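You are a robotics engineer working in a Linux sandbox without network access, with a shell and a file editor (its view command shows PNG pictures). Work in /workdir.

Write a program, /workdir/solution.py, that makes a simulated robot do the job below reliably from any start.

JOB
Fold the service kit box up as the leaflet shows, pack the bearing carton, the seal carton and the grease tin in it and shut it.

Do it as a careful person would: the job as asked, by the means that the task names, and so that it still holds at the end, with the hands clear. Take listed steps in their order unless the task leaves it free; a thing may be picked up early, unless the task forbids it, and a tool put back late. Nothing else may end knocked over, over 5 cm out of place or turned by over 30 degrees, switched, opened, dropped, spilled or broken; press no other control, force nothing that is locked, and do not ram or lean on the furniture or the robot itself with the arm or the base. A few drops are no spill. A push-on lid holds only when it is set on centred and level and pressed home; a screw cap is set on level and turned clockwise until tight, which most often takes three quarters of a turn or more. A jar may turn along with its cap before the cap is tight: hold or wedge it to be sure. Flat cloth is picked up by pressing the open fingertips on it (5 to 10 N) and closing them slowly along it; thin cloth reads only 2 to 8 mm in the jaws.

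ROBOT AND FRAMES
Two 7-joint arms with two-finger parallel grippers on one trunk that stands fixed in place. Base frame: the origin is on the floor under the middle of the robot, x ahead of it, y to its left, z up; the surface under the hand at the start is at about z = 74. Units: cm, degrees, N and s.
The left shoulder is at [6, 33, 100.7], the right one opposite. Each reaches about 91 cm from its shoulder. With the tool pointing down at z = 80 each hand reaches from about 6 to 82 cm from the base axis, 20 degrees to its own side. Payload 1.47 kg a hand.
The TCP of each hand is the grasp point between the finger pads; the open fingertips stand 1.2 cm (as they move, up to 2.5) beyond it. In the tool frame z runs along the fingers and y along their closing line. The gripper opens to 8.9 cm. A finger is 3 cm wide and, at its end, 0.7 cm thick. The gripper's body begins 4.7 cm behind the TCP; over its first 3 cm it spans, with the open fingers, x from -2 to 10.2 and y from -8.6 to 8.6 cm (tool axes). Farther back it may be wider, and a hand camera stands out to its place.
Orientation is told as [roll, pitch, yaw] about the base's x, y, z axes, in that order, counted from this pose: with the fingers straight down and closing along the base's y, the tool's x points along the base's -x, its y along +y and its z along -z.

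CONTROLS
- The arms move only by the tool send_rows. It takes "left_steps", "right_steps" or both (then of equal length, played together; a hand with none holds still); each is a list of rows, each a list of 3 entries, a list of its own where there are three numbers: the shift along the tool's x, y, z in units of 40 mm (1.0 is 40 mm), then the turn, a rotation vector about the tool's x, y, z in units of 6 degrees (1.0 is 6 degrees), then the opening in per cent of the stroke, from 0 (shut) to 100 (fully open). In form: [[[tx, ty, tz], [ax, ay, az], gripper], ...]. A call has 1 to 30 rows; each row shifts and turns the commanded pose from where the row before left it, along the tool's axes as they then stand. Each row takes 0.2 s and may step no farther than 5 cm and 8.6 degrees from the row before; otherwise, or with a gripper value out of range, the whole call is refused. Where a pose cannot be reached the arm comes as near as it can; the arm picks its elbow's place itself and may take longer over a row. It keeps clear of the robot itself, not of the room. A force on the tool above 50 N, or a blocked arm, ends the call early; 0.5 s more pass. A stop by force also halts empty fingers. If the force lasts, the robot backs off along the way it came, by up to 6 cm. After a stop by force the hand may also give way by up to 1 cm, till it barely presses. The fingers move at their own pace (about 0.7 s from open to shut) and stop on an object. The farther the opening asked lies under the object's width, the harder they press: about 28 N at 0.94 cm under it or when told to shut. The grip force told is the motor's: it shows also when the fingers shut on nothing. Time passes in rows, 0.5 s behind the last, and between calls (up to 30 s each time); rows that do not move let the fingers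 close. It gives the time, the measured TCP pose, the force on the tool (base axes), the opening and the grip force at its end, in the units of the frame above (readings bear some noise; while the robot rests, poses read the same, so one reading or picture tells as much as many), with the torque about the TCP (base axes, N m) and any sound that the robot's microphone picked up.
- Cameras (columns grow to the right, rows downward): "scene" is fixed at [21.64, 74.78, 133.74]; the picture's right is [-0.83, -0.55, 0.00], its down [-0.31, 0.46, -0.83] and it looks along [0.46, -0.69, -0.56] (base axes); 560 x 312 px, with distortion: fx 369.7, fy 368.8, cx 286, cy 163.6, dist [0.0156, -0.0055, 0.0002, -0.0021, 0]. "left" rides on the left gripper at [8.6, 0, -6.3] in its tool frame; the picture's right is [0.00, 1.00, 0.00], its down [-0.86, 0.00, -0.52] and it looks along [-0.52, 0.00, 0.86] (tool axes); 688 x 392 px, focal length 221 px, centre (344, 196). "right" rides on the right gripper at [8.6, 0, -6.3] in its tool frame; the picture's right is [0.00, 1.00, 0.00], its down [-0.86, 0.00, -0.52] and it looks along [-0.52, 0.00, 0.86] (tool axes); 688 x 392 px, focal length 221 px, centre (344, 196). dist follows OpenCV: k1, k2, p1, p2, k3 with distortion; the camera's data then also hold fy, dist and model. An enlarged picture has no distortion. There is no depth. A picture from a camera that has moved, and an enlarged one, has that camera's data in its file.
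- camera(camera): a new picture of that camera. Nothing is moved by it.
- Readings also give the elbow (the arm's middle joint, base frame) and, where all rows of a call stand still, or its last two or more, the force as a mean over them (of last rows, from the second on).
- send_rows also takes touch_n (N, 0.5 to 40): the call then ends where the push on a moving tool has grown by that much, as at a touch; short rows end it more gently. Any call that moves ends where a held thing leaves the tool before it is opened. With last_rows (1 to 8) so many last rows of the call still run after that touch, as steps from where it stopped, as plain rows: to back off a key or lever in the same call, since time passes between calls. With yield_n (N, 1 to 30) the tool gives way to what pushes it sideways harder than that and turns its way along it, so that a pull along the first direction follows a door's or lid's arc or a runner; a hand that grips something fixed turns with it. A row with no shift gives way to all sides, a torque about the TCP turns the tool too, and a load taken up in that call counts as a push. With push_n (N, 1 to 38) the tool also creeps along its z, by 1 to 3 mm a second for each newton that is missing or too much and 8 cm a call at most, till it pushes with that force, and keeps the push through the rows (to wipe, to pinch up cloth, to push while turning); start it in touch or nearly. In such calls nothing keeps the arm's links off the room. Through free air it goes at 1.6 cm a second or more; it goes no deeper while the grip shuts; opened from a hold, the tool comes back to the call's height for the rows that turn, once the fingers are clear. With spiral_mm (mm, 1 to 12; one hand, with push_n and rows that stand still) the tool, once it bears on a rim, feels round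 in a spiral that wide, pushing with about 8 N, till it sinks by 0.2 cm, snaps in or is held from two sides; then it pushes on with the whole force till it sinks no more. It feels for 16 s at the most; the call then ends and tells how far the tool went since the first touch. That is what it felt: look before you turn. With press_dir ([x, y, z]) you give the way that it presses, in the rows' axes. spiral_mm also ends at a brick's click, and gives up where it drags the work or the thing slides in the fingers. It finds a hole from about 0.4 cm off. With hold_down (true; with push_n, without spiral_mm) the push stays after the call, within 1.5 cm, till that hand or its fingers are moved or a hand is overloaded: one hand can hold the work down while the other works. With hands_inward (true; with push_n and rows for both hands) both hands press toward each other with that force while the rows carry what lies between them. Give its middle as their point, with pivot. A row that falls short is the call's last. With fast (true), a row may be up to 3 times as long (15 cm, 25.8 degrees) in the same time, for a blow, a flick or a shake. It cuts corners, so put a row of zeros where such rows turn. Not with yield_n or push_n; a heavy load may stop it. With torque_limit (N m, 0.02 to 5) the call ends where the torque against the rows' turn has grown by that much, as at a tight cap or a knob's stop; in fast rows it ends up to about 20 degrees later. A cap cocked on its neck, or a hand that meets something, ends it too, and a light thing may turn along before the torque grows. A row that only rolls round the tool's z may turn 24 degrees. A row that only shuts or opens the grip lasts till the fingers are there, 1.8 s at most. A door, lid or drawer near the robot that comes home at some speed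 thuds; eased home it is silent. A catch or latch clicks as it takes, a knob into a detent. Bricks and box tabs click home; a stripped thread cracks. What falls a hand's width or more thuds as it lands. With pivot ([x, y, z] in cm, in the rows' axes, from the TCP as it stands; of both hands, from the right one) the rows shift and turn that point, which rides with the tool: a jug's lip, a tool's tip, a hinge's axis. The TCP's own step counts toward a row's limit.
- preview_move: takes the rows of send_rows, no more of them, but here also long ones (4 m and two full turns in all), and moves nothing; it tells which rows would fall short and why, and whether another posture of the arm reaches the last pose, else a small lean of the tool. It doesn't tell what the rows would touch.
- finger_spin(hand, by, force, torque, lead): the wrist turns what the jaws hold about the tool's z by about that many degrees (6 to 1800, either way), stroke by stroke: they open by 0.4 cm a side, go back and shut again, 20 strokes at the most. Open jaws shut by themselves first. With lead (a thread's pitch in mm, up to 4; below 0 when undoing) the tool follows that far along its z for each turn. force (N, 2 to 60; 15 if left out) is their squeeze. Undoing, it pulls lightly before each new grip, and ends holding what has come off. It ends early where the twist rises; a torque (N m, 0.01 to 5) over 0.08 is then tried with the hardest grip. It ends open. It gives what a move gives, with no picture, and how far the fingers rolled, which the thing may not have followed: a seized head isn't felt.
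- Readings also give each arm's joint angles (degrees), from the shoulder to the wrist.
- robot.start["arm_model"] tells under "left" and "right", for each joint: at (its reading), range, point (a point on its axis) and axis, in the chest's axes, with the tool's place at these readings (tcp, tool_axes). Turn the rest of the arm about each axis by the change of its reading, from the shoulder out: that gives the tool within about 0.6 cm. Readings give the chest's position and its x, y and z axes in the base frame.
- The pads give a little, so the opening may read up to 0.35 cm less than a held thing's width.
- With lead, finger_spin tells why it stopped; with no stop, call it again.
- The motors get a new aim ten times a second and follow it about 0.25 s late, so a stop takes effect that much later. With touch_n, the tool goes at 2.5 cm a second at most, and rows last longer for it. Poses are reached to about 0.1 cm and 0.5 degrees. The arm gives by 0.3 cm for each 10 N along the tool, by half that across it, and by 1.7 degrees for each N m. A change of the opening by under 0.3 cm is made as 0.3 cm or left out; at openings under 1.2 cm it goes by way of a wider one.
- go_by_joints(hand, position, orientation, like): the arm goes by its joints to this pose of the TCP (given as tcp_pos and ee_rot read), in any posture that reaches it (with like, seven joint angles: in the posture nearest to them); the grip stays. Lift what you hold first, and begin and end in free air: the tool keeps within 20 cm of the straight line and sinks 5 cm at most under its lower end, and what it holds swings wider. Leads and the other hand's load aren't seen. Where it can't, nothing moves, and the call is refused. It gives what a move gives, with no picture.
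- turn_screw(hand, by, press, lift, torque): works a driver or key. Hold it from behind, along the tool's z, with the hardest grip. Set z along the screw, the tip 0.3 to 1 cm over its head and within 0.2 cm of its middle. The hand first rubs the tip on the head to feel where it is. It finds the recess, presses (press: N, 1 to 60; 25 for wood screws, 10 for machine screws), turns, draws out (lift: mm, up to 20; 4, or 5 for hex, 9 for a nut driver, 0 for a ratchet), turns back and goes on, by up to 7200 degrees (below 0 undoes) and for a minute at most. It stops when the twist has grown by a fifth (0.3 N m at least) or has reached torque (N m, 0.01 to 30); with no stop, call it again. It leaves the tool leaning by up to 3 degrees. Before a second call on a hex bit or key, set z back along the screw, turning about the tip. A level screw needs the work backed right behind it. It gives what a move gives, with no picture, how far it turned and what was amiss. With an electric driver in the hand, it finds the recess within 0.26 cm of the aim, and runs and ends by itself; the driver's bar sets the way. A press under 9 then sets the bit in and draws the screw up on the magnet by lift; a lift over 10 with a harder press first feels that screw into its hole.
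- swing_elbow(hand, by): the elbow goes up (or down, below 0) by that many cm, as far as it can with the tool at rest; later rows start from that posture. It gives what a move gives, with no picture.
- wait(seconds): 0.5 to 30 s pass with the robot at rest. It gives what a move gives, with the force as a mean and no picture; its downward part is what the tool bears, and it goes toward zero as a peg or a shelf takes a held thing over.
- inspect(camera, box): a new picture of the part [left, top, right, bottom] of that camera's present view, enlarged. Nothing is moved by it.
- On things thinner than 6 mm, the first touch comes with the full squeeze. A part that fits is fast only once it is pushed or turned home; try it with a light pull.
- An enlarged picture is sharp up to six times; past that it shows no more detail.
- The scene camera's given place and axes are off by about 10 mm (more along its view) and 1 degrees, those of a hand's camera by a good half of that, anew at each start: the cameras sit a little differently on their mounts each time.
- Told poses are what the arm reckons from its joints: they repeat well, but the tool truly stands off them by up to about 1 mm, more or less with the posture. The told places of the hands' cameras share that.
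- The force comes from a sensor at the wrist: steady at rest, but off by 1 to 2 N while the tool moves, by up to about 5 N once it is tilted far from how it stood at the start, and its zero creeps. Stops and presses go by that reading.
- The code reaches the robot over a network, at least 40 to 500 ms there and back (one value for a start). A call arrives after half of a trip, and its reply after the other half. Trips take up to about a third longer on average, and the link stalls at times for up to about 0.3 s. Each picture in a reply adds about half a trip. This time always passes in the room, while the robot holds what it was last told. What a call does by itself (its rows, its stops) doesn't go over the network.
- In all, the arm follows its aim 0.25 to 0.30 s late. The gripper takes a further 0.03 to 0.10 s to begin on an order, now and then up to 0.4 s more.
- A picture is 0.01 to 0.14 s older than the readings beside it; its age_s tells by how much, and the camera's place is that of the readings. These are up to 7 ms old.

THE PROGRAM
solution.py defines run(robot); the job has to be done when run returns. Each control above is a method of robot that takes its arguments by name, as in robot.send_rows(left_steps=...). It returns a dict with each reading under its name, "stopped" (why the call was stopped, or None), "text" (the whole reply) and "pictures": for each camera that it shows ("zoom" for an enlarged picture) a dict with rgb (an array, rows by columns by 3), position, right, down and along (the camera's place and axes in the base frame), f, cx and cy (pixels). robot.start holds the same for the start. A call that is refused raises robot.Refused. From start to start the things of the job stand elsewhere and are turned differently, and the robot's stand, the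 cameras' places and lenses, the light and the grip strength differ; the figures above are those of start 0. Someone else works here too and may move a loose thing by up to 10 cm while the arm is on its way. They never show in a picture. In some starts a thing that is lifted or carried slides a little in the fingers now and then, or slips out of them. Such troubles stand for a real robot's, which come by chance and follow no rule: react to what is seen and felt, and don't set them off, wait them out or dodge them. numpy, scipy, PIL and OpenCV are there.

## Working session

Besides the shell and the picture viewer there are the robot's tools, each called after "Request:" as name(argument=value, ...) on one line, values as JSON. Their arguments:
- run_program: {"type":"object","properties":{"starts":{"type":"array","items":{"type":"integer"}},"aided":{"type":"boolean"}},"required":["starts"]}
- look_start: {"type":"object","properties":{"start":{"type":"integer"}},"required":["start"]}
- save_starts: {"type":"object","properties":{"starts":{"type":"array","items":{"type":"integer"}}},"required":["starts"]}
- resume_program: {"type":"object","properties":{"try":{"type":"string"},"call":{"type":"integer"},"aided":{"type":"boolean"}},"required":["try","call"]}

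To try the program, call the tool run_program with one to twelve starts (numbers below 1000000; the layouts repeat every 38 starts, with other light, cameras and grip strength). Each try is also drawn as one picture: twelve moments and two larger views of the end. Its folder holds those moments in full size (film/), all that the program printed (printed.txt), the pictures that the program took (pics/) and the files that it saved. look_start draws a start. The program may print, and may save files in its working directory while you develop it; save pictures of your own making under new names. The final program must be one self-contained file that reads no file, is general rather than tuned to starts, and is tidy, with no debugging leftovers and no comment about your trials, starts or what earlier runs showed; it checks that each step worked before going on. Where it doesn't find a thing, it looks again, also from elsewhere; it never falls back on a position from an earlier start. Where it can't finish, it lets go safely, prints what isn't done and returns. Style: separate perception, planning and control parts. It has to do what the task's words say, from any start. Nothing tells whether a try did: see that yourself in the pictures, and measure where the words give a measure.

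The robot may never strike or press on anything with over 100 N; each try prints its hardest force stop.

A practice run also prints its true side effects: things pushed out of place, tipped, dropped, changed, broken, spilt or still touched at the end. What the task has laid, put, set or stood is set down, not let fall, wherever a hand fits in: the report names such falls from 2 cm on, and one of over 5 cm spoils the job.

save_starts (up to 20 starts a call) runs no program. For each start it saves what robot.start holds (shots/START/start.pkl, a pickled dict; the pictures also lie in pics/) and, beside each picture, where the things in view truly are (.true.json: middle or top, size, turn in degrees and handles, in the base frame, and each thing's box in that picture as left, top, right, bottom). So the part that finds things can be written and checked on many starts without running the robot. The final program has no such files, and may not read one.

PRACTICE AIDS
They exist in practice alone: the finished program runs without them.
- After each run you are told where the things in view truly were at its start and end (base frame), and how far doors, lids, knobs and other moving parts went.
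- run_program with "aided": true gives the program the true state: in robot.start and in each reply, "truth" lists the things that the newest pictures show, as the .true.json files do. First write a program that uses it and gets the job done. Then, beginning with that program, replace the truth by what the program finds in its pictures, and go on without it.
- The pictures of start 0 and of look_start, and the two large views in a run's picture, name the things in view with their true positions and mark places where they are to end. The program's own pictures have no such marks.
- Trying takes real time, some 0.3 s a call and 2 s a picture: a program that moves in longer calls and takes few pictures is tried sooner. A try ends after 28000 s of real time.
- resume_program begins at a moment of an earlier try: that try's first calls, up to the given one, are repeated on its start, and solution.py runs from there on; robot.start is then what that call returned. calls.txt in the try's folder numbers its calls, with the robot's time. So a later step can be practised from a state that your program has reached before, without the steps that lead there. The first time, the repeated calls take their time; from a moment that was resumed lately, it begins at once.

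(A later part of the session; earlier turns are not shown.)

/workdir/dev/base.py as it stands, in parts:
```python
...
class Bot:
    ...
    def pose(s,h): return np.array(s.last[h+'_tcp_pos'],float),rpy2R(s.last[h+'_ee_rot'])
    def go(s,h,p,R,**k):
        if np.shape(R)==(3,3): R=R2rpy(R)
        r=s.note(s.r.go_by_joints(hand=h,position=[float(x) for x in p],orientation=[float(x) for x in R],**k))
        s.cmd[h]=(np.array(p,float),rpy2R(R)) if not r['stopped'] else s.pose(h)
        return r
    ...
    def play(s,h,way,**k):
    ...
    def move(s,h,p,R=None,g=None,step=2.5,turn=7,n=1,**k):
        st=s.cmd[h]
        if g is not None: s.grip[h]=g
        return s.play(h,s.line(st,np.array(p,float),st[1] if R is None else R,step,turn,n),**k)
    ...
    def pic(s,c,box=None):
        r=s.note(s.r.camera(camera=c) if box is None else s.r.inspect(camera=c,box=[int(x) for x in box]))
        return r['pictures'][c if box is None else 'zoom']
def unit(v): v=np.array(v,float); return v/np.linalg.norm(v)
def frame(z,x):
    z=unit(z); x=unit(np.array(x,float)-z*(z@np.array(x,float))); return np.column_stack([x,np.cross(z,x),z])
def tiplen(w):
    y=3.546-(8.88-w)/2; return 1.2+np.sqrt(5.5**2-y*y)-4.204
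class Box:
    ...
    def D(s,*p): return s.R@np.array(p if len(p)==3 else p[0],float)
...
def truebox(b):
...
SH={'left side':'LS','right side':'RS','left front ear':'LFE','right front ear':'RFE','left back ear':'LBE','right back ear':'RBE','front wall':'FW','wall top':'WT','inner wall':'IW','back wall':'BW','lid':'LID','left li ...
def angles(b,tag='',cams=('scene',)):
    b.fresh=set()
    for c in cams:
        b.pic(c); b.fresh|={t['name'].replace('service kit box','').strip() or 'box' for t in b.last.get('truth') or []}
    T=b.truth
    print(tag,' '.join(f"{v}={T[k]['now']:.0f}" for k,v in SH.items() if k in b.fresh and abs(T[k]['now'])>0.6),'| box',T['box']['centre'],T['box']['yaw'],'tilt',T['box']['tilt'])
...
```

```bash
cd /workdir; ls; ls dev tools runs; cat dev/base.py; cat dev/e2.py
```

```text
dev
pics
runs
shots
solution.py
start0
tools
v
dev:
base.py
e1.py
e2.py
e3.py
e4.py

runs:
003_start0
004_start0
005_start0
006_start0
007_start0
008_start0
009_start0
010_start0
011_start0
012_start0
013_start0
014_start0
015_start0
016_start4
017_start0
018_start0

tools:
geo.py
mont.py
plane.py
poses.json
summ.py
top.py
import numpy as np, cv2, pickle, json, re
from scipy.spatial.transform import Rotation as Rot
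R0=np.diag([-1.,1.,-1.])
def rpy2R(e): return Rot.from_euler('xyz',e,degrees=True).as_matrix()@R0
def R2rpy(R): return Rot.from_matrix(R@R0).as_euler('xyz',degrees=True)
def rot(axis,deg):
    a=np.array(axis,float); return Rot.from_rotvec(a/np.linalg.norm(a)*np.radians(deg)).as_matrix()
LOG=[]
def save():
    pickle.dump(LOG,open('log.pkl','wb'))
class Bot:
    def __init__(s,robot):
        s.r=robot; s.last=dict(robot.start); s.grip={h:100*min(1,robot.start[h+'_width']/8.88) for h in('left','right')}
        s.truth={}; s.note(robot.start); s.cmd={h:s.pose(h) for h in('left','right')}
    def note(s,r):
        s.last.update({k:v for k,v in r.items()})
        for t in (r.get('truth') or []):
            s.truth[t['name'].replace('service kit box','').strip() or 'box']=t
        return r
    def pose(s,h): return np.array(s.last[h+'_tcp_pos'],float),rpy2R(s.last[h+'_ee_rot'])
    def go(s,h,p,R,**k):
        if np.shape(R)==(3,3): R=R2rpy(R)
        r=s.note(s.r.go_by_joints(hand=h,position=[float(x) for x in p],orientation=[float(x) for x in R],**k))
        s.cmd[h]=(np.array(p,float),rpy2R(R)) if not r['stopped'] else s.pose(h)
        return r
    def rows(s,start,way,g):
        p,R=start; out=[]
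        for w in way:
            q,Q=np.array(w[0],float),w[1]
            out.append([list(map(float,R.T@(q-p)/4)),list(map(float,np.degrees(Rot.from_matrix(R.T@Q).as_rotvec())/6)),float(w[2] if len(w)>2 else g)])
            p,R=q,Q
        return out
    def line(s,start,p,R,step=2.5,turn=7,n=1):
        p0,Q=start; rv=Rot.from_matrix(Q.T@R).as_rotvec()
        n=max(n,int(np.ceil(np.linalg.norm(p-p0)/step)),int(np.ceil(np.degrees(np.linalg.norm(rv))/turn)))
        return [(p0+(p-p0)*k/n,Q@Rot.from_rotvec(rv*k/n).as_matrix()) for k in range(1,n+1)]
    def play(s,h,way,**k):
        for i in range(0,len(way),30):
            part=way[i:i+30]; rows=s.rows(s.cmd[h],part,s.grip[h])
            r=s.note(s.r.send_rows(**{h+'_steps':rows},**k))
            m=re.search(r'in row (\d+)',r['stopped'] or '')
            if m:
                j=min(int(m.group(1)),len(part))-1; s.grip[h]=rows[j][2]
                a=s.cmd[h] if j==0 else part[j-1]; e=part[j]; d=np.array(e[0])-a[0]; p,R=s.pose(h)
                if "row's line" in r['stopped'] and d@d>1e-8:
                    f=(p-a[0])@d/(d@d); s.cmd[h]=(a[0]+d*f,a[1]@Rot.from_rotvec(Rot.from_matrix(a[1].T@e[1]).as_rotvec()*np.clip(f,0,1)).as_matrix())
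                else: s.cmd[h]=(p,R)
                break
            s.grip[h]=rows[-1][2]; s.cmd[h]=(np.array(part[-1][0],float),part[-1][1])
            if r['stopped']: s.cmd[h]=s.pose(h); break
        return r
    def move(s,h,p,R=None,g=None,step=2.5,turn=7,n=1,**k):
        st=s.cmd[h]
        if g is not None: s.grip[h]=g
        return s.play(h,s.line(st,np.array(p,float),st[1] if R is None else R,step,turn,n),**k)
    def show(s,h,tag=''):
        l=s.last
        e=np.array(l[h+'_tcp_pos'])-s.cmd[h][0]
        snd=[x for x in l['text'].split('\n') if re.search('sound|click|hear',x)]
        print(tag,h[0],'t',l['t'],'err',e.round(2),'F',l[h+'_contact_force'],'w',l[h+'_width'],(l['stopped'] or '')[:75],*snd)
    def pic(s,c,box=None):
        r=s.note(s.r.camera(camera=c) if box is None else s.r.inspect(camera=c,box=[int(x) for x in box]))
        return r['pictures'][c if box is None else 'zoom']
def unit(v): v=np.array(v,float); return v/np.linalg.norm(v)
def frame(z,x):
    z=unit(z); x=unit(np.array(x,float)-z*(z@np.array(x,float))); return np.column_stack([x,np.cross(z,x),z])
def tiplen(w):
    y=3.546-(8.88-w)/2; return 1.2+np.sqrt(5.5**2-y*y)-4.204
class Box:
    def __init__(s,x,y,yaw): s.o=np.array([x,y,74.0]); s.R=rot([0,0,1],yaw); s.yaw=yaw
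    def P(s,*p): return s.o+s.R@np.array(p if len(p)==3 else p[0],float)
    def D(s,*p): return s.R@np.array(p if len(p)==3 else p[0],float)
    def inv(s,p): return s.R.T@(np.array(p)-s.o)
def truebox(b):
    T=b.truth; c=np.array(T['box']['centre'][:2]); a=T['box']['yaw']
    ref={'back wall':(0,8.15),'front wall':(0,-8.15),'left side':(-9.15,0),'right side':(9.15,0)}
    A=[(0,0)];B=[c]
    for n,p in ref.items():
        if n in b.fresh: A.append(p);B.append(T[n]['pivot'][:2])
    if 'lid' in b.fresh and abs(T['back wall']['now'])<3: A.append((0,11.96));B.append(T['lid']['pivot'][:2])
    if 'lid flap' in b.fresh and abs(T['back wall']['now'])<3 and abs(T['lid']['now'])<3: A.append((0,27.26));B.append(T['lid flap']['pivot'][:2])
    A=np.array(A,float);B=np.array(B,float)
    if len(A)>2:
        A0=A-A.mean(0);B0=B-B.mean(0)
        a=np.degrees(np.arctan2((A0[:,0]*B0[:,1]-A0[:,1]*B0[:,0]).sum(),(A0*B0).sum()))
    c=B.mean(0)-rot([0,0,1],a)[:2,:2]@A.mean(0)
    return Box(c[0],c[1],a)
SH={'left side':'LS','right side':'RS','left front ear':'LFE','right front ear':'RFE','left back ear':'LBE','right back ear':'RBE','front wall':'FW','wall top':'WT','inner wall':'IW','back wall':'BW','lid':'LID','left lid wing':'LW','right lid wing':'RW','lid flap':'FL'}
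def angles(b,tag='',cams=('scene',)):
    b.fresh=set()
    for c in cams:
        b.pic(c); b.fresh|={t['name'].replace('service kit box','').strip() or 'box' for t in b.last.get('truth') or []}
    T=b.truth
    print(tag,' '.join(f"{v}={T[k]['now']:.0f}" for k,v in SH.items() if k in b.fresh and abs(T[k]['now'])>0.6),'| box',T['box']['centre'],T['box']['yaw'],'tilt',T['box']['tilt'])
def hold(b,h,n=15,rows=3):
    R=b.cmd[h][1]
    r=b.note(b.r.send_rows(**{h+'_steps':[[[0,0,0],[0,0,0],b.grip[h]]]*rows},push_n=n,hold_down=True,press_dir=[float(x) for x in R.T@[0,0,-1]]))
    b.cmd[h]=(b.pose(h)[0],R); return r
def tang(b,tag=''):
    T={t['name'].replace('service kit box','').strip() or 'box':t for t in b.last.get('truth') or []}
    b.fresh=set(T)
    print('   ',tag,' '.join(f"{v}={T[k]['now']:.1f}" for k,v in SH.items() if k in T and abs(T[k]['now'])>0.6),'| box',*([T['box']['centre'],T['box']['yaw'],T['box']['tilt']] if 'box' in T else []),len(T))
def run(robot):
    b=Bot(robot)
    angles(b,'start',('scene','left'))
    B=truebox(b)
    b.move('right',[44,-30,97])
    RL=B.R@frame([0,-0.3,-1],[0,1,0])
    b.go('left',B.P(1,6,12),RL); r=b.move('left',B.P(1,6,0.3+1.0)-RL[:,2]*2.42,g=0,n=6)
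    b.move('left',B.P(1,6,-0.5)-RL[:,2]*2.42,step=0.3,touch_n=4)
    hold(b,'left',25,6)
    w=6; g=w/8.88*100; h='right'
    n=B.D(1,0,0); up=np.array([0,0,1.]); e=np.cross(up,n)
    def ori(al,be,ps):
        a=np.radians(al)
        return rot(up,ps)@rot(n,be)@frame(n*np.sin(a)-up*np.cos(a),-e)
    R=ori(4,0,0); sy=np.sign(R[:,1]@-n)
    def corner(k): return np.array([-k*1.5,sy*w/2,tiplen(w)])   # k=+1: toward +e
    def pose(pt,R,off): return (pt-R@off,R)
    def tipnow(tag=''):
        p,R=b.pose(h); F=B.R.T@b.last['right_contact_force']
        a=[x['now'] for x in b.last['truth'] if x['name'].endswith('left side')]
        print(tag,'P1',B.inv(p+R@corner(1)).round(2),'P2',B.inv(p+R@corner(-1)).round(2),'F',F.round(1),a,b.last['right_width'],b.last['stopped'] or '')
    R=ori(4,0,-6)
    b.go(h,B.P(-15,-6,12),R)
    angles(b,'',(h,)); B=truebox(b)
    v=-3
    b.move(h,*pose(B.P(-13.4,v,1.0),R,corner(1)),g=g,n=6)
    b.move(h,*pose(B.P(-13.4,v,-.5),R,corner(1)),step=0.15,touch_n=3); tipnow('table')
    z0=B.inv(b.cmd[h][0]+R@corner(1))[2]
    pre=0.7
    b.move(h,*pose(B.P(-12.95+pre,v,z0),R,corner(1)),step=0.2); tipnow('edge')
    for be in (5,10,14):
        R=ori(4,be,-6); b.move(h,*pose(B.P(-12.95+pre,v,z0+3*np.sin(np.radians(be))),R,corner(1))); tipnow('roll')
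    z1=z0+3*np.sin(np.radians(14))
    for al,ps in ((4,0),(8,6),(15,10),(22,10)):
        R=ori(al,14,ps); b.move(h,*pose(B.P(-12.95+pre,v,z1-0.73*0),R,corner(1)) if ps<=0 else pose(P2,R,corner(-1)+[0,0,-0.45])); tipnow('yaw')
        if ps<=0: P2=b.cmd[h][0]+R@(corner(-1)+[0,0,-0.45])
    b.pic(h)
    c=B.inv(P2); print(c)
    for a in np.radians([10,15,20,25,30,40,50,60]):
        b.move(h,*pose(B.P(-9.15-3.8*np.cos(a)+0.5,c[1],3.8*np.sin(a)+0.2),R,corner(-1)+[0,0,-0.45]),n=2); tipnow('arc')
    tang(b)
```

View /workdir/start0/pics/000_scene.png

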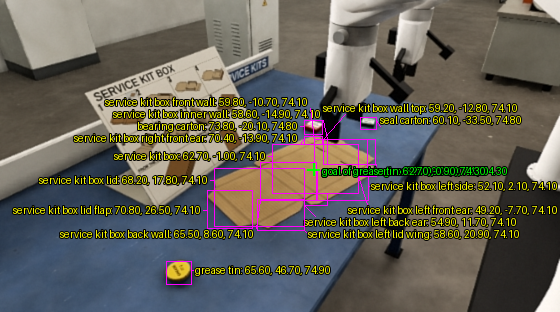

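```bash
cd /workdir; ls v pics; ls runs/003_start0/pics | head -30; cat tools/summ.py; python3 tools/summ.py | head -50
```

```text
pics:

v:
a.png
scenes0.png
scenes12.png
scenes24.png
scenes36.png
000_left.json
000_left.png
000_right.json
000_right.png
000_scene.json
000_scene.png
003_right.json
003_right.png
004_zoom.json
004_zoom.png
005_zoom.json
005_zoom.png
006_zoom.json
006_zoom.png
007_zoom.json
007_zoom.png
008_zoom.json
008_zoom.png
009_zoom.json
009_zoom.png
import json,glob,pickle
for s in range(38):
    T={}
    for c in ['scene','left','right']:
        for t in json.load(open(f'shots/{s}/pics/000_{c}.true.json'))['things']: T[t['name']]=t
    d=pickle.load(open(f'shots/{s}/start.pkl','rb'))
    def g(n):
        t=T.get(n)
        if not t: return '--'
        return f"{t.get('centre',t.get('top'))[:2]} {t['yaw']}"
    sz=[T[n]['size'] for n in ('service kit box','bearing carton','seal carton','grease tin') if n in T]
    print(s,'box',g('service kit box'),'| bc',g('bearing carton'),'sc',g('seal carton'),'tin',g('grease tin'), T['service kit box']['foot_top_z'], '' if sz==[[18.3,16.3,0.3],[5.0,5.0,1.7],[4.4,4.4,1.6],[4.5,4.5,1.7]] else sz, d['chest position'])
    extra=[n for n in T if not n.startswith('service kit') and n not in('bearing carton','seal carton','grease tin')]
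    if extra: print('   extra',extra)
0 box [62.7, -1.0] -16.0 | bc [73.8, -20.1] -1.0 sc [60.1, -33.5] -165.0 tin [65.6, 46.7] -20.0 [74.0, 74.3]  [0.01, 0.01, 100.7]
1 box [50.1, 6.2] -14.0 | bc [59.9, -13.0] -159.0 sc [62.4, -33.3] 139.0 tin [58.2, 42.0] -3.0 [74.0, 74.3]  [-0.01, 0.0, 100.72]
2 box [63.9, -2.2] 22.0 | bc [56.1, -35.2] -24.0 sc [64.2, -29.0] 71.0 tin [58.2, 38.0] 140.0 [74.0, 74.3]  [-0.01, -0.01, 100.71]
3 box [65.4, -19.8] 1.0 | bc [45.9, -44.0] 171.0 sc [53.8, -41.2] -75.0 tin [56.9, 16.1] 59.0 [74.0, 74.3]  [-0.0, 0.0, 100.7]
4 box [51.9, 21.7] 178.0 | bc [73.1, -5.1] -107.0 sc [71.2, -20.7] -147.0 tin [73.3, 5.9] -154.0 [74.0, 74.3]  [-0.0, 0.0, 100.7]
5 box [53.4, -17.4] 11.0 | bc [73.8, -18.8] 169.0 sc [46.8, -46.6] -31.0 tin [61.0, 26.1] 27.0 [74.0, 74.3]  [-0.01, -0.0, 100.71]
6 box [61.8, -0.9] 173.0 | bc [70.1, -46.4] -78.0 sc [41.8, -37.9] 120.0 tin [69.9, 29.2] -166.0 [74.0, 74.3]  [-0.0, -0.01, 100.7]
7 box [51.8, 0.1] 18.0 | bc [62.3, -24.8] 40.0 sc [53.3, -22.7] 141.0 tin [59.9, 34.4] 180.0 [74.0, 74.3]  [0.0, 0.01, 100.7]
8 box [66.6, -0.2] 7.0 | bc [62.8, -33.6] -179.0 sc [48.1, -2.3] -153.0 tin [60.0, 35.4] 43.0 [74.0, 74.3]  [0.01, 0.0, 100.71]
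9 box [50.3, -4.5] 12.0 | bc [48.1, -34.4] 75.0 sc [45.6, -26.7] 13.0 tin [69.2, 13.4] 9.0 [74.0, 74.3]  [-0.0, -0.01, 100.7]
10 box [54.4, 8.7] 150.0 | bc [69.3, -23.8] 27.0 sc [53.9, -29.3] 19.0 tin [58.4, 38.6] -97.0 [74.0, 74.3]  [0.0, -0.0, 100.69]
11 box [58.2, -14.4] 15.0 | bc [77.1, -42.3] 68.0 sc [52.8, -41.4] 41.0 tin [58.1, 26.1] 114.0 [74.0, 74.3]  [0.0, -0.01, 100.7]
12 box [57.6, -11.1] 1.0 | bc [56.0, -36.1] -64.0 sc [41.7, -34.8] 13.0 tin [67.4, 34.2] -62.0 [74.0, 74.3]  [0.0, 0.01, 100.69]
13 box [52.0, 4.1] -160.0 | bc [74.5, -26.9] -159.0 sc [54.2, -39.5] 130.0 tin [67.9, 38.0] -82.0 [74.0, 74.3]  [-0.0, -0.02, 100.71]
14 box [56.1, -0.1] 174.0 | bc [50.3, -36.0] -67.0 sc [75.6, -25.8] -85.0 tin [56.9, 26.2] 18.0 [74.0, 74.3]  [-0.0, 0.0, 100.7]
15 box [42.0, -15.4] 15.0 | bc [42.6, -38.0] -65.0 sc [57.0, -35.7] 71.0 tin [59.8, 35.0] 33.0 [74.0, 74.3]  [0.01, 0.0, 100.7]
16 box [60.0, 4.3] 147.0 | bc [68.3, -29.5] 177.0 sc [46.1, -31.8] -65.0 tin [62.3, 29.8] 172.0 [74.0, 74.3]  [-0.01, -0.0, 100.7]
17 box [53.8, -8.4] 17.0 | bc [73.9, -28.3] -45.0 sc [46.4, -31.2] -45.0 tin [48.9, 29.4] 27.0 [74.0, 74.3]  [0.0, -0.0, 100.68]
18 box [55.6, -4.2] 148.0 | bc [68.9, -24.6] -38.0 sc [65.8, -36.8] -54.0 tin [61.1, 38.4] 112.0 [74.0, 74.3]  [-0.01, -0.0, 100.68]
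19 box [58.8, 11.4] 20.0 | bc [58.6, -34.5] -38.0 sc [59.0, -22.6] 81.0 tin [78.8, 29.3] -169.0 [74.0, 74.3]  [-0.01, -0.02, 100.7]
20 box [59.9, 4.1] 5.0 | bc [64.0, -21.9] 121.0 sc [49.8, -37.8] -164.0 tin [63.7, 40.3] 123.0 [74.0, 74.3]  [-0.0, -0.02, 100.69]
21 box [61.0, -4.0] 21.0 | bc [66.8, -28.3] -10.0 sc [48.4, -30.7] 51.0 tin [71.2, 28.2] -2.0 [74.0, 74.3]  [-0.01, 0.0, 100.69]
22 box [50.2, -3.1] 25.0 | bc [56.5, -21.8] 39.0 sc [47.1, -34.1] 118.0 tin [58.0, 44.9] -178.0 [74.0, 74.3]  [0.0, 0.01, 100.7]
23 box [43.0, 2.6] -147.0 | bc [55.6, -32.9] 162.0 sc [26.8, -20.6] 166.0 tin [29.3, 28.1] -6.0 [74.0, 74.3]  [0.0, -0.01, 100.71]
24 box [39.8, -5.8] -7.0 | bc [62.2, -32.0] -97.0 sc [45.8, -33.8] -4.0 tin [32.7, 29.0] 69.0 [74.0, 74.3]  [0.01, 0.0, 100.69]
   extra ['leaflet']
25 box [57.2, -7.7] -8.0 | bc [73.5, -34.7] 27.0 sc [60.3, -34.0] -132.0 tin [61.7, 28.3] -167.0 [74.0, 74.3]  [-0.02, -0.01, 100.7]
26 box [45.7, -14.3] 24.0 | bc [67.5, -28.7] -10.0 sc [43.3, -44.4] 75.0 tin [65.1, -10.9] -49.0 [74.0, 74.3]  [-0.0, 0.0, 100.7]
27 box [43.4, -8.2] -8.0 | bc [65.7, -27.3] -150.0 sc [44.9, -35.2] 96.0 tin [63.5, 18.6] 60.0 [74.0, 74.3]  [0.02, 0.0, 100.69]
28 box [55.7, -6.6] 146.0 | bc [66.7, -44.1] -50.0 sc [55.1, -39.1] 141.0 tin [62.3, 27.1] -174.0 [74.0, 74.3]  [-0.01, 0.01, 100.69]
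29 box [43.9, 2.3] -12.0 | bc [56.3, -27.4] -155.0 sc [38.5, -36.5] -143.0 tin [47.3, 39.6] 37.0 [74.0, 74.3]  [0.01, 0.0, 100.7]
30 box [56.9, -7.7] -159.0 | bc [72.9, -44.1] 67.0 sc [60.6, -49.1] -49.0 tin [77.9, 17.5] 57.0 [74.0, 74.3]  [0.0, -0.02, 100.71]
31 box [53.5, -0.6] 23.0 | bc [50.7, -29.6] 51.0 sc [63.8, -23.7] -129.0 tin [46.4, 35.7] 31.0 [74.0, 74.3]  [0.0, 0.0, 100.7]
32 box [55.3, -0.6] 25.0 | bc [70.5, -36.1] 99.0 sc [60.8, -27.7] 54.0 tin [52.5, 41.7] -91.0 [74.0, 74.3]  [0.01, -0.0, 100.7]
33 box [53.2, -4.5] -7.0 | bc [48.8, -34.0] 114.0 sc [58.8, -47.4] 176.0 tin [73.7, 26.6] 94.0 [74.0, 74.3]  [0.0, 0.01, 100.7]
34 box [56.6, -7.5] 150.0 | bc [68.3, -30.0] -168.0 sc [53.5, -46.6] -6.0 tin [52.7, 31.8] 48.0 [74.0, 74.3]  [0.01, -0.01, 100.68]
35 box [46.0, -16.8] -20.0 | bc [40.4, -48.1] -133.0 sc [69.6, -39.8] 127.0 tin [58.6, 29.9] -141.0 [74.0, 74.3]  [0.01, 0.01, 100.71]
36 box [48.4, -15.3] 23.0 | bc [66.0, -46.1] -168.0 sc [45.8, -46.4] 79.0 tin [39.0, 19.1] -136.0 [74.0, 74.3]  [-0.0, 0.01, 100.71]
37 box [51.9, -5.7] 174.0 | bc [71.8, -48.2] 35.0 sc [46.3, -42.4] -93.0 tin [62.4, 18.1] 37.0 [74.0, 74.3]  [0.0, -0.02, 100.69]
```

```bash
cd /workdir; python3 tools/mont.py v/a.png 2 runs/003_start0/pics/004_zoom.png runs/003_start0/pics/005_zoom.png runs/003_start0/pics/006_zoom.png runs/003_start0/pics/007_zoom.png runs/003_start0/pics/008_zoom.png runs/003_start0/pics/009_zoom.png; cat tools/mont.py; cat tools/plane.py; python3 -c "
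import json
print(json.dumps(json.load(open('shots/0/pics/000_scene.true.json')),indent=0)[:6000].replace('\n',' '))"
```

```text
import sys,cv2,numpy as np
# usage: mont.py out cols [rot] [s=scale] files...
a=sys.argv[1:]; out=a[0]; cols=int(a[1]); fs=a[2:]; rot=False; sc=1
if fs[0]=='rot': rot=True; fs=fs[1:]
if fs[0].startswith('s='): sc=float(fs[0][2:]); fs=fs[1:]
ims=[]
for f in fs:
    i=cv2.imread(f)
    if rot: i=i[::-1,::-1].copy()
    i=cv2.resize(i,None,fx=sc,fy=sc,interpolation=cv2.INTER_AREA if sc<1 else cv2.INTER_CUBIC)
    cv2.putText(i,f.split('/')[-1][:-4],(3,14),0,0.5,(0,255,255),1)
    ims.append(i)
H=max(i.shape[0] for i in ims);W=max(i.shape[1] for i in ims)
rows=(len(ims)+cols-1)//cols
m=np.zeros((H*rows,W*cols,3),np.uint8)
for k,i in enumerate(ims): m[k//cols*H:k//cols*H+i.shape[0],k%cols*W:k%cols*W+i.shape[1]]=i
cv2.imwrite(out,m)
import json,cv2,numpy as np
def loadpic(f):
    c=json.load(open(f[:-4]+'.json')); c={k:(np.array(v) if isinstance(v,list) else v) for k,v in c.items()}
    c['rgb']=cv2.imread(f)[:,:,::-1].copy(); return c
def proj(c,P):
    d=P-c['position']; z=d@c['along']
    return np.stack([c['cx']+c['f']*(d@c['right'])/z,c['cy']+c['f']*(d@c['down'])/z],-1)
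def ortho(c,o,ex,ey,xr,yr,s):
    xs=np.arange(xr[0],xr[1],1/s);ys=np.arange(yr[1],yr[0],-1/s)
    P=np.array(o)+xs[None,:,None]*np.array(ex)+ys[:,None,None]*np.array(ey)
    uv=(proj(c,P)-0.5).astype(np.float32)
    return cv2.remap(c['rgb'],uv[...,0],uv[...,1],cv2.INTER_CUBIC)
def grid(im,xr,yr,s,step=1,col=(0,255,0)):
    ov=im.copy()
    for x in np.arange(np.ceil(xr[0]),xr[1],step):
        X=int(round((x-xr[0])*s)); cv2.line(ov,(X,0),(X,im.shape[0]),col,1)
    for y in np.arange(np.ceil(yr[0]),yr[1],step):
        Y=int(round((yr[1]-y)*s)); cv2.line(ov,(0,Y),(im.shape[1],Y),col,1)
    im=cv2.addWeighted(ov,.3,im,.7,0)
    for x in np.arange(np.ceil(xr[0]),xr[1],step): cv2.putText(im,'%g'%x,(int((x-xr[0])*s)-4,10),0,.33,(255,0,0),1)
    for y in np.arange(np.ceil(yr[0]),yr[1],step): cv2.putText(im,'%g'%y,(0,int((yr[1]-y)*s)+4),0,.33,(255,0,0),1)
    return im
{ "time_s": 0.0, "things": [ { "name": "service kit box", "centre": [ 62.7, -1.0, 74.1 ], "size": [ 18.3, 16.3, 0.3 ], "yaw": -16.0, "tilt": 0, "foot_top_z": [ 74.0, 74.3 ], "box": [ 272, 144, 358, 193 ] }, { "name": "bearing carton", "centre": [ 73.8, -20.1, 74.8 ], "size": [ 5.0, 5.0, 1.7 ], "yaw": -1.0, "tilt": 0, "foot_top_z": [ 74.0, 75.7 ], "box": [ 304, 120, 322, 134 ] }, { "name": "service kit box inside", "top": [ 62.7, -0.9, 74.3 ], "size": [ 15.6, 12.6 ], "yaw": -16.0 }, { "name": "seal carton", "centre": [ 60.1, -33.5, 74.8 ], "size": [ 4.4, 4.4, 1.6 ], "yaw": -165.0, "tilt": 0, "foot_top_z": [ 74.0, 75.6 ], "box": [ 360, 117, 376, 129 ] }, { "name": "grease tin", "centre": [ 65.6, 46.7, 74.9 ], "size": [ 4.5, 4.5, 1.7 ], "yaw": -20.0, "tilt": 0, "foot_top_z": [ 74.0, 75.7 ], "box": [ 166, 261, 191, 284 ] }, { "name": "service kit box inner wall", "centre": [ 58.6, -14.9, 74.1 ], "handles": [ [ 58.3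, -16.0, 74.1 ] ], "moves": "turns", "axis": [ -0.96, 0.28, 0.0 ], "pivot": [ 59.1, -13.1, 74.1 ], "now": 0.0, "shut_open": [ 90.0, 0.0 ], "box": [ 327, 139, 375, 164 ] }, { "name": "service kit box left front ear", "centre": [ 49.2, -7.7, 74.1 ], "handles": [ [ 49.5, -9.6, 74.1 ] ], "moves": "turns", "axis": [ -0.96, 0.28, 0.0 ], "pivot": [ 49.8, -5.4, 74.1 ], "now": 0.0, "shut_open": [ 90.0, 0.0 ], "box": [ 358, 164, 376, 176 ] }, { "name": "service kit box wall top", "centre": [ 59.2, -12.8, 74.1 ], "moves": "turns", "axis": [ -0.96, 0.28, 0.0 ], "pivot": [ 59.3, -12.5, 74.1 ], "now": 0.0, "shut_open": [ 90.0, 0.0 ], "box": [ 323, 139, 367, 164 ] }, { "name": "service kit box front wall", "centre": [ 59.8, -10.7, 74.1 ], "moves": "turns", "axis": [ -0.96, 0.28, 0.0 ], "pivot": [ 60.4, -8.8, 74.1 ], "now": -0.0, "shut_open": [ 90.0, 0.0 ], "box": [ 314, 139, 367, 170 ] }, { "name": "service kit box left back ear", "centre": [ 54.9, 11.7, 74.1 ], "handles": [ [ 56.1, 13.0, 74.1 ] ], "moves": "turns", "axis": [ 0.96, -0.28, 0.0 ], "pivot": [ 54.2, 9.6, 74.1 ], "now": 0.0, "shut_open": [ 90.0, 0.0 ], "box": [ 304, 193, 327, 205 ] }, { "name": "service kit box left lid wing", "centre": [ 58.6, 20.9, 74.1 ], "handles": [ [ 58.1, 21.9, 74.1 ] ], "moves": "turns", "axis": [ 0.28, 0.96, 0.0 ], "pivot": [ 59.9, 20.3, 74.1 ], "now": 0.0, "shut_open": [ 90.0, 0.0 ], "box": [ 257, 199, 304, 230 ] }, { "name": "service kit box right front ear", "centre": [ 70.4, -13.9, 74.1 ], "handles": [ [ 69.5, -15.5, 74.1 ] ], "moves": "turns", "axis": [ -0.96, 0.28, 0.0 ], "pivot": [ 71.1, -11.7, 74.1 ], "now": 0.0, "shut_open": [ 90.0, 0.0 ], "box": [ 304, 136, 322, 144 ] }, { "name": "service kit box left side", "centre": [ 52.1, 2.1, 74.1 ], "moves": "turns", "axis": [ 0.28, 0.96, 0.0 ], "pivot":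 [ 53.9, 1.6, 74.1 ], "now": 0.0, "shut_open": [ 90.0, 0.0 ], "box": [ 317, 170, 368, 200 ] }, { "name": "service kit box lid", "centre": [ 68.2, 17.8, 74.1 ], "moves": "turns", "axis": [ 0.96, -0.28, 0.0 ], "pivot": [ 66.1, 10.4, 74.1 ], "now": 0.0, "shut_open": [ 90.0, 0.0 ], "box": [ 214, 168, 304, 226 ] }, { "name": "service kit box back wall", "centre": [ 65.5, 8.6, 74.1 ], "moves": "turns", "axis": [ 0.96, -0.28, 0.0 ], "pivot": [ 65.0, 6.8, 74.1 ], "now": -0.0, "shut_open": [ 90.0, 0.0 ], "box": [ 260, 162, 316, 200 ] }, { "name": "service kit box lid flap", "centre": [ 70.8, 26.5, 74.1 ], "handles": [ [ 71.0, 27.2, 74.1 ] ], "moves": "turns", "axis": [ 0.96, -0.28, 0.0 ], "pivot": [ 70.4, 25.1, 74.1 ], "now": 0.0, "shut_open": [ 90.0, 0.0 ], "box": [ 207, 190, 252, 228 ] } ] }
```

View /workdir/v/a.png

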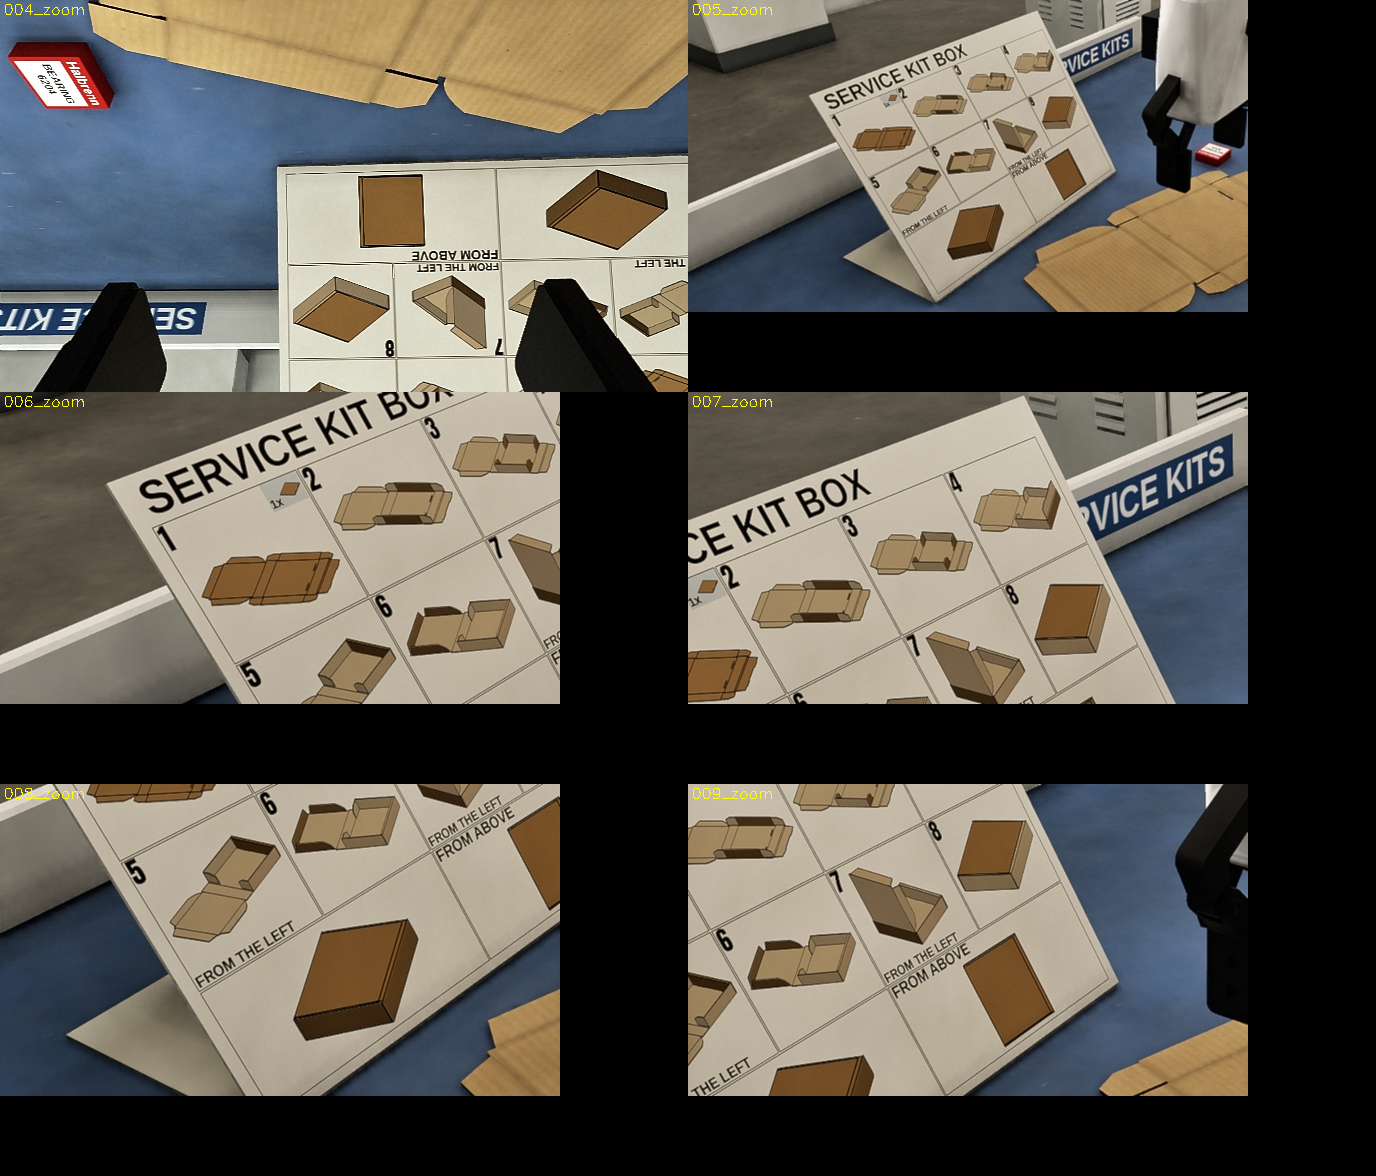

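```bash
cd /workdir; cat >> dev/base.py <<'EOF'
UP=np.array([0,0,1.])
TIP=0.6
class Sec:
    """Cross-section through a crease: s runs inward, z up from the table."""
    def __init__(s,o,n,cam):
        s.o=np.array(o,float); s.n=unit(n); e=np.cross(UP,s.n); s.e=e if e@np.array(cam,float)>0 else -e
    def P(s,a,z,e=0): return s.o+s.n*a+UP*z+s.e*e
    def R(s,tau):
        t=np.radians(tau); return frame(-s.n*np.sin(t)-UP*np.cos(t),s.e)
    def byA(s,A,tau,w):
        t=np.radians(tau); R=s.R(tau)
        return (s.P(A[0]+w/2*np.cos(t),A[1]-w/2*np.sin(t))-R[:,2]*tiplen(w),R,min(100,w/8.88*100))
    def read(s,b,h):
        p,R=b.pose(h); w=b.last[h+'_width']; y=R[:,1]*np.sign(R[:,1]@s.n); m=p+R[:,2]*tiplen(w)-s.o
        A=m-y*w/2; Bq=m+y*w/2; F=np.array(b.last[h+'_contact_force'])
        return f"A {A@s.n:.2f},{A[2]:.2f} B {Bq@s.n:.2f},{Bq[2]:.2f} tau {np.degrees(np.arcsin(-y[2])):.1f} w {w} g {b.last[h+'_grasp_force']} F {F@s.n:.1f},{F[2]:.1f},{F@s.e:.1f} {(b.last['stopped'] or '')[:60]}"
def ang(b,*names):
    T={t['name'].replace('service kit box','').strip() or 'box':t for t in b.last.get('truth') or []}
    inv={v:k for k,v in SH.items()}
    return ' '.join(f"{n}={T[inv[n]]['now']:.1f}" for n in names if inv[n] in T)+(f" box {T['box']['centre']} {T['box']['yaw']} {T['box']['tilt']}" if 'box' in T else '')
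def shift(way,d): return [(w[0]+d,)+tuple(w[1:]) for w in way]
EOF
cat > dev/e5.py <<'EOF'
def run(robot):
    b=Bot(robot); h='right'
    angles(b,'start',('scene','left','right'))
    B=truebox(b)
    b.move('left',[40,35,101])
    S=Sec(B.P(-9.15,0,0),B.D(1,0,0),[0,1,0]); L=3.8
    w=8.6; tau=-2
    p,R,g=S.byA((-L-0.5,8),tau,w); b.go(h,p,R)
    angles(b,'',(h,))
    b.move(h,*S.byA((-L-0.5,0.6),tau,w),n=4)
    b.move(h,*S.byA((-L-0.5,-0.6),tau,w),step=0.15,touch_n=3); print('touch',S.read(b,h))
    off=np.zeros(3)
    for N in (15,32,32):
        F=np.array(b.last[h+'_contact_force'])
        d=np.array([F[0]*0.08,F[1]*0.08,-(N-F[2])*0.05])
        b.move(h,b.cmd[h][0]+d,n=3); print('press',S.read(b,h),ang(b,'LS'))
    off=b.cmd[h][0]-b.pose(h)[0]; print('off',off)
    for k in range(3):
        w-=0.35
        b.play(h,shift([S.byA((-L-0.5+0.25*(k+1) if k<2 else -L,0.02),tau,w)],off)); print('close',S.read(b,h),ang(b,'LS'))
    for phi in (3,6,9,12,16,20,25,30,35,40):
        w-=0.33; f=np.radians(phi)
        E=(-L*np.cos(f)-0.1*np.sin(f),0.15+L*np.sin(f)-0.1*np.cos(f))
        tau=np.degrees(np.arcsin((E[1]-0.3)/(w+TIP)))+3
        b.play(h,shift([S.byA(E,tau,w)],off)); print('lift',phi,S.read(b,h),ang(b,'LS'))
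    b.pic(h)
    b.move(h,b.cmd[h][0]+[0,0,6],g=90,n=4); print(ang(b,'LS'))
EOF
cat dev/base.py dev/e5.py > solution.py
```

```text
(no output)
```

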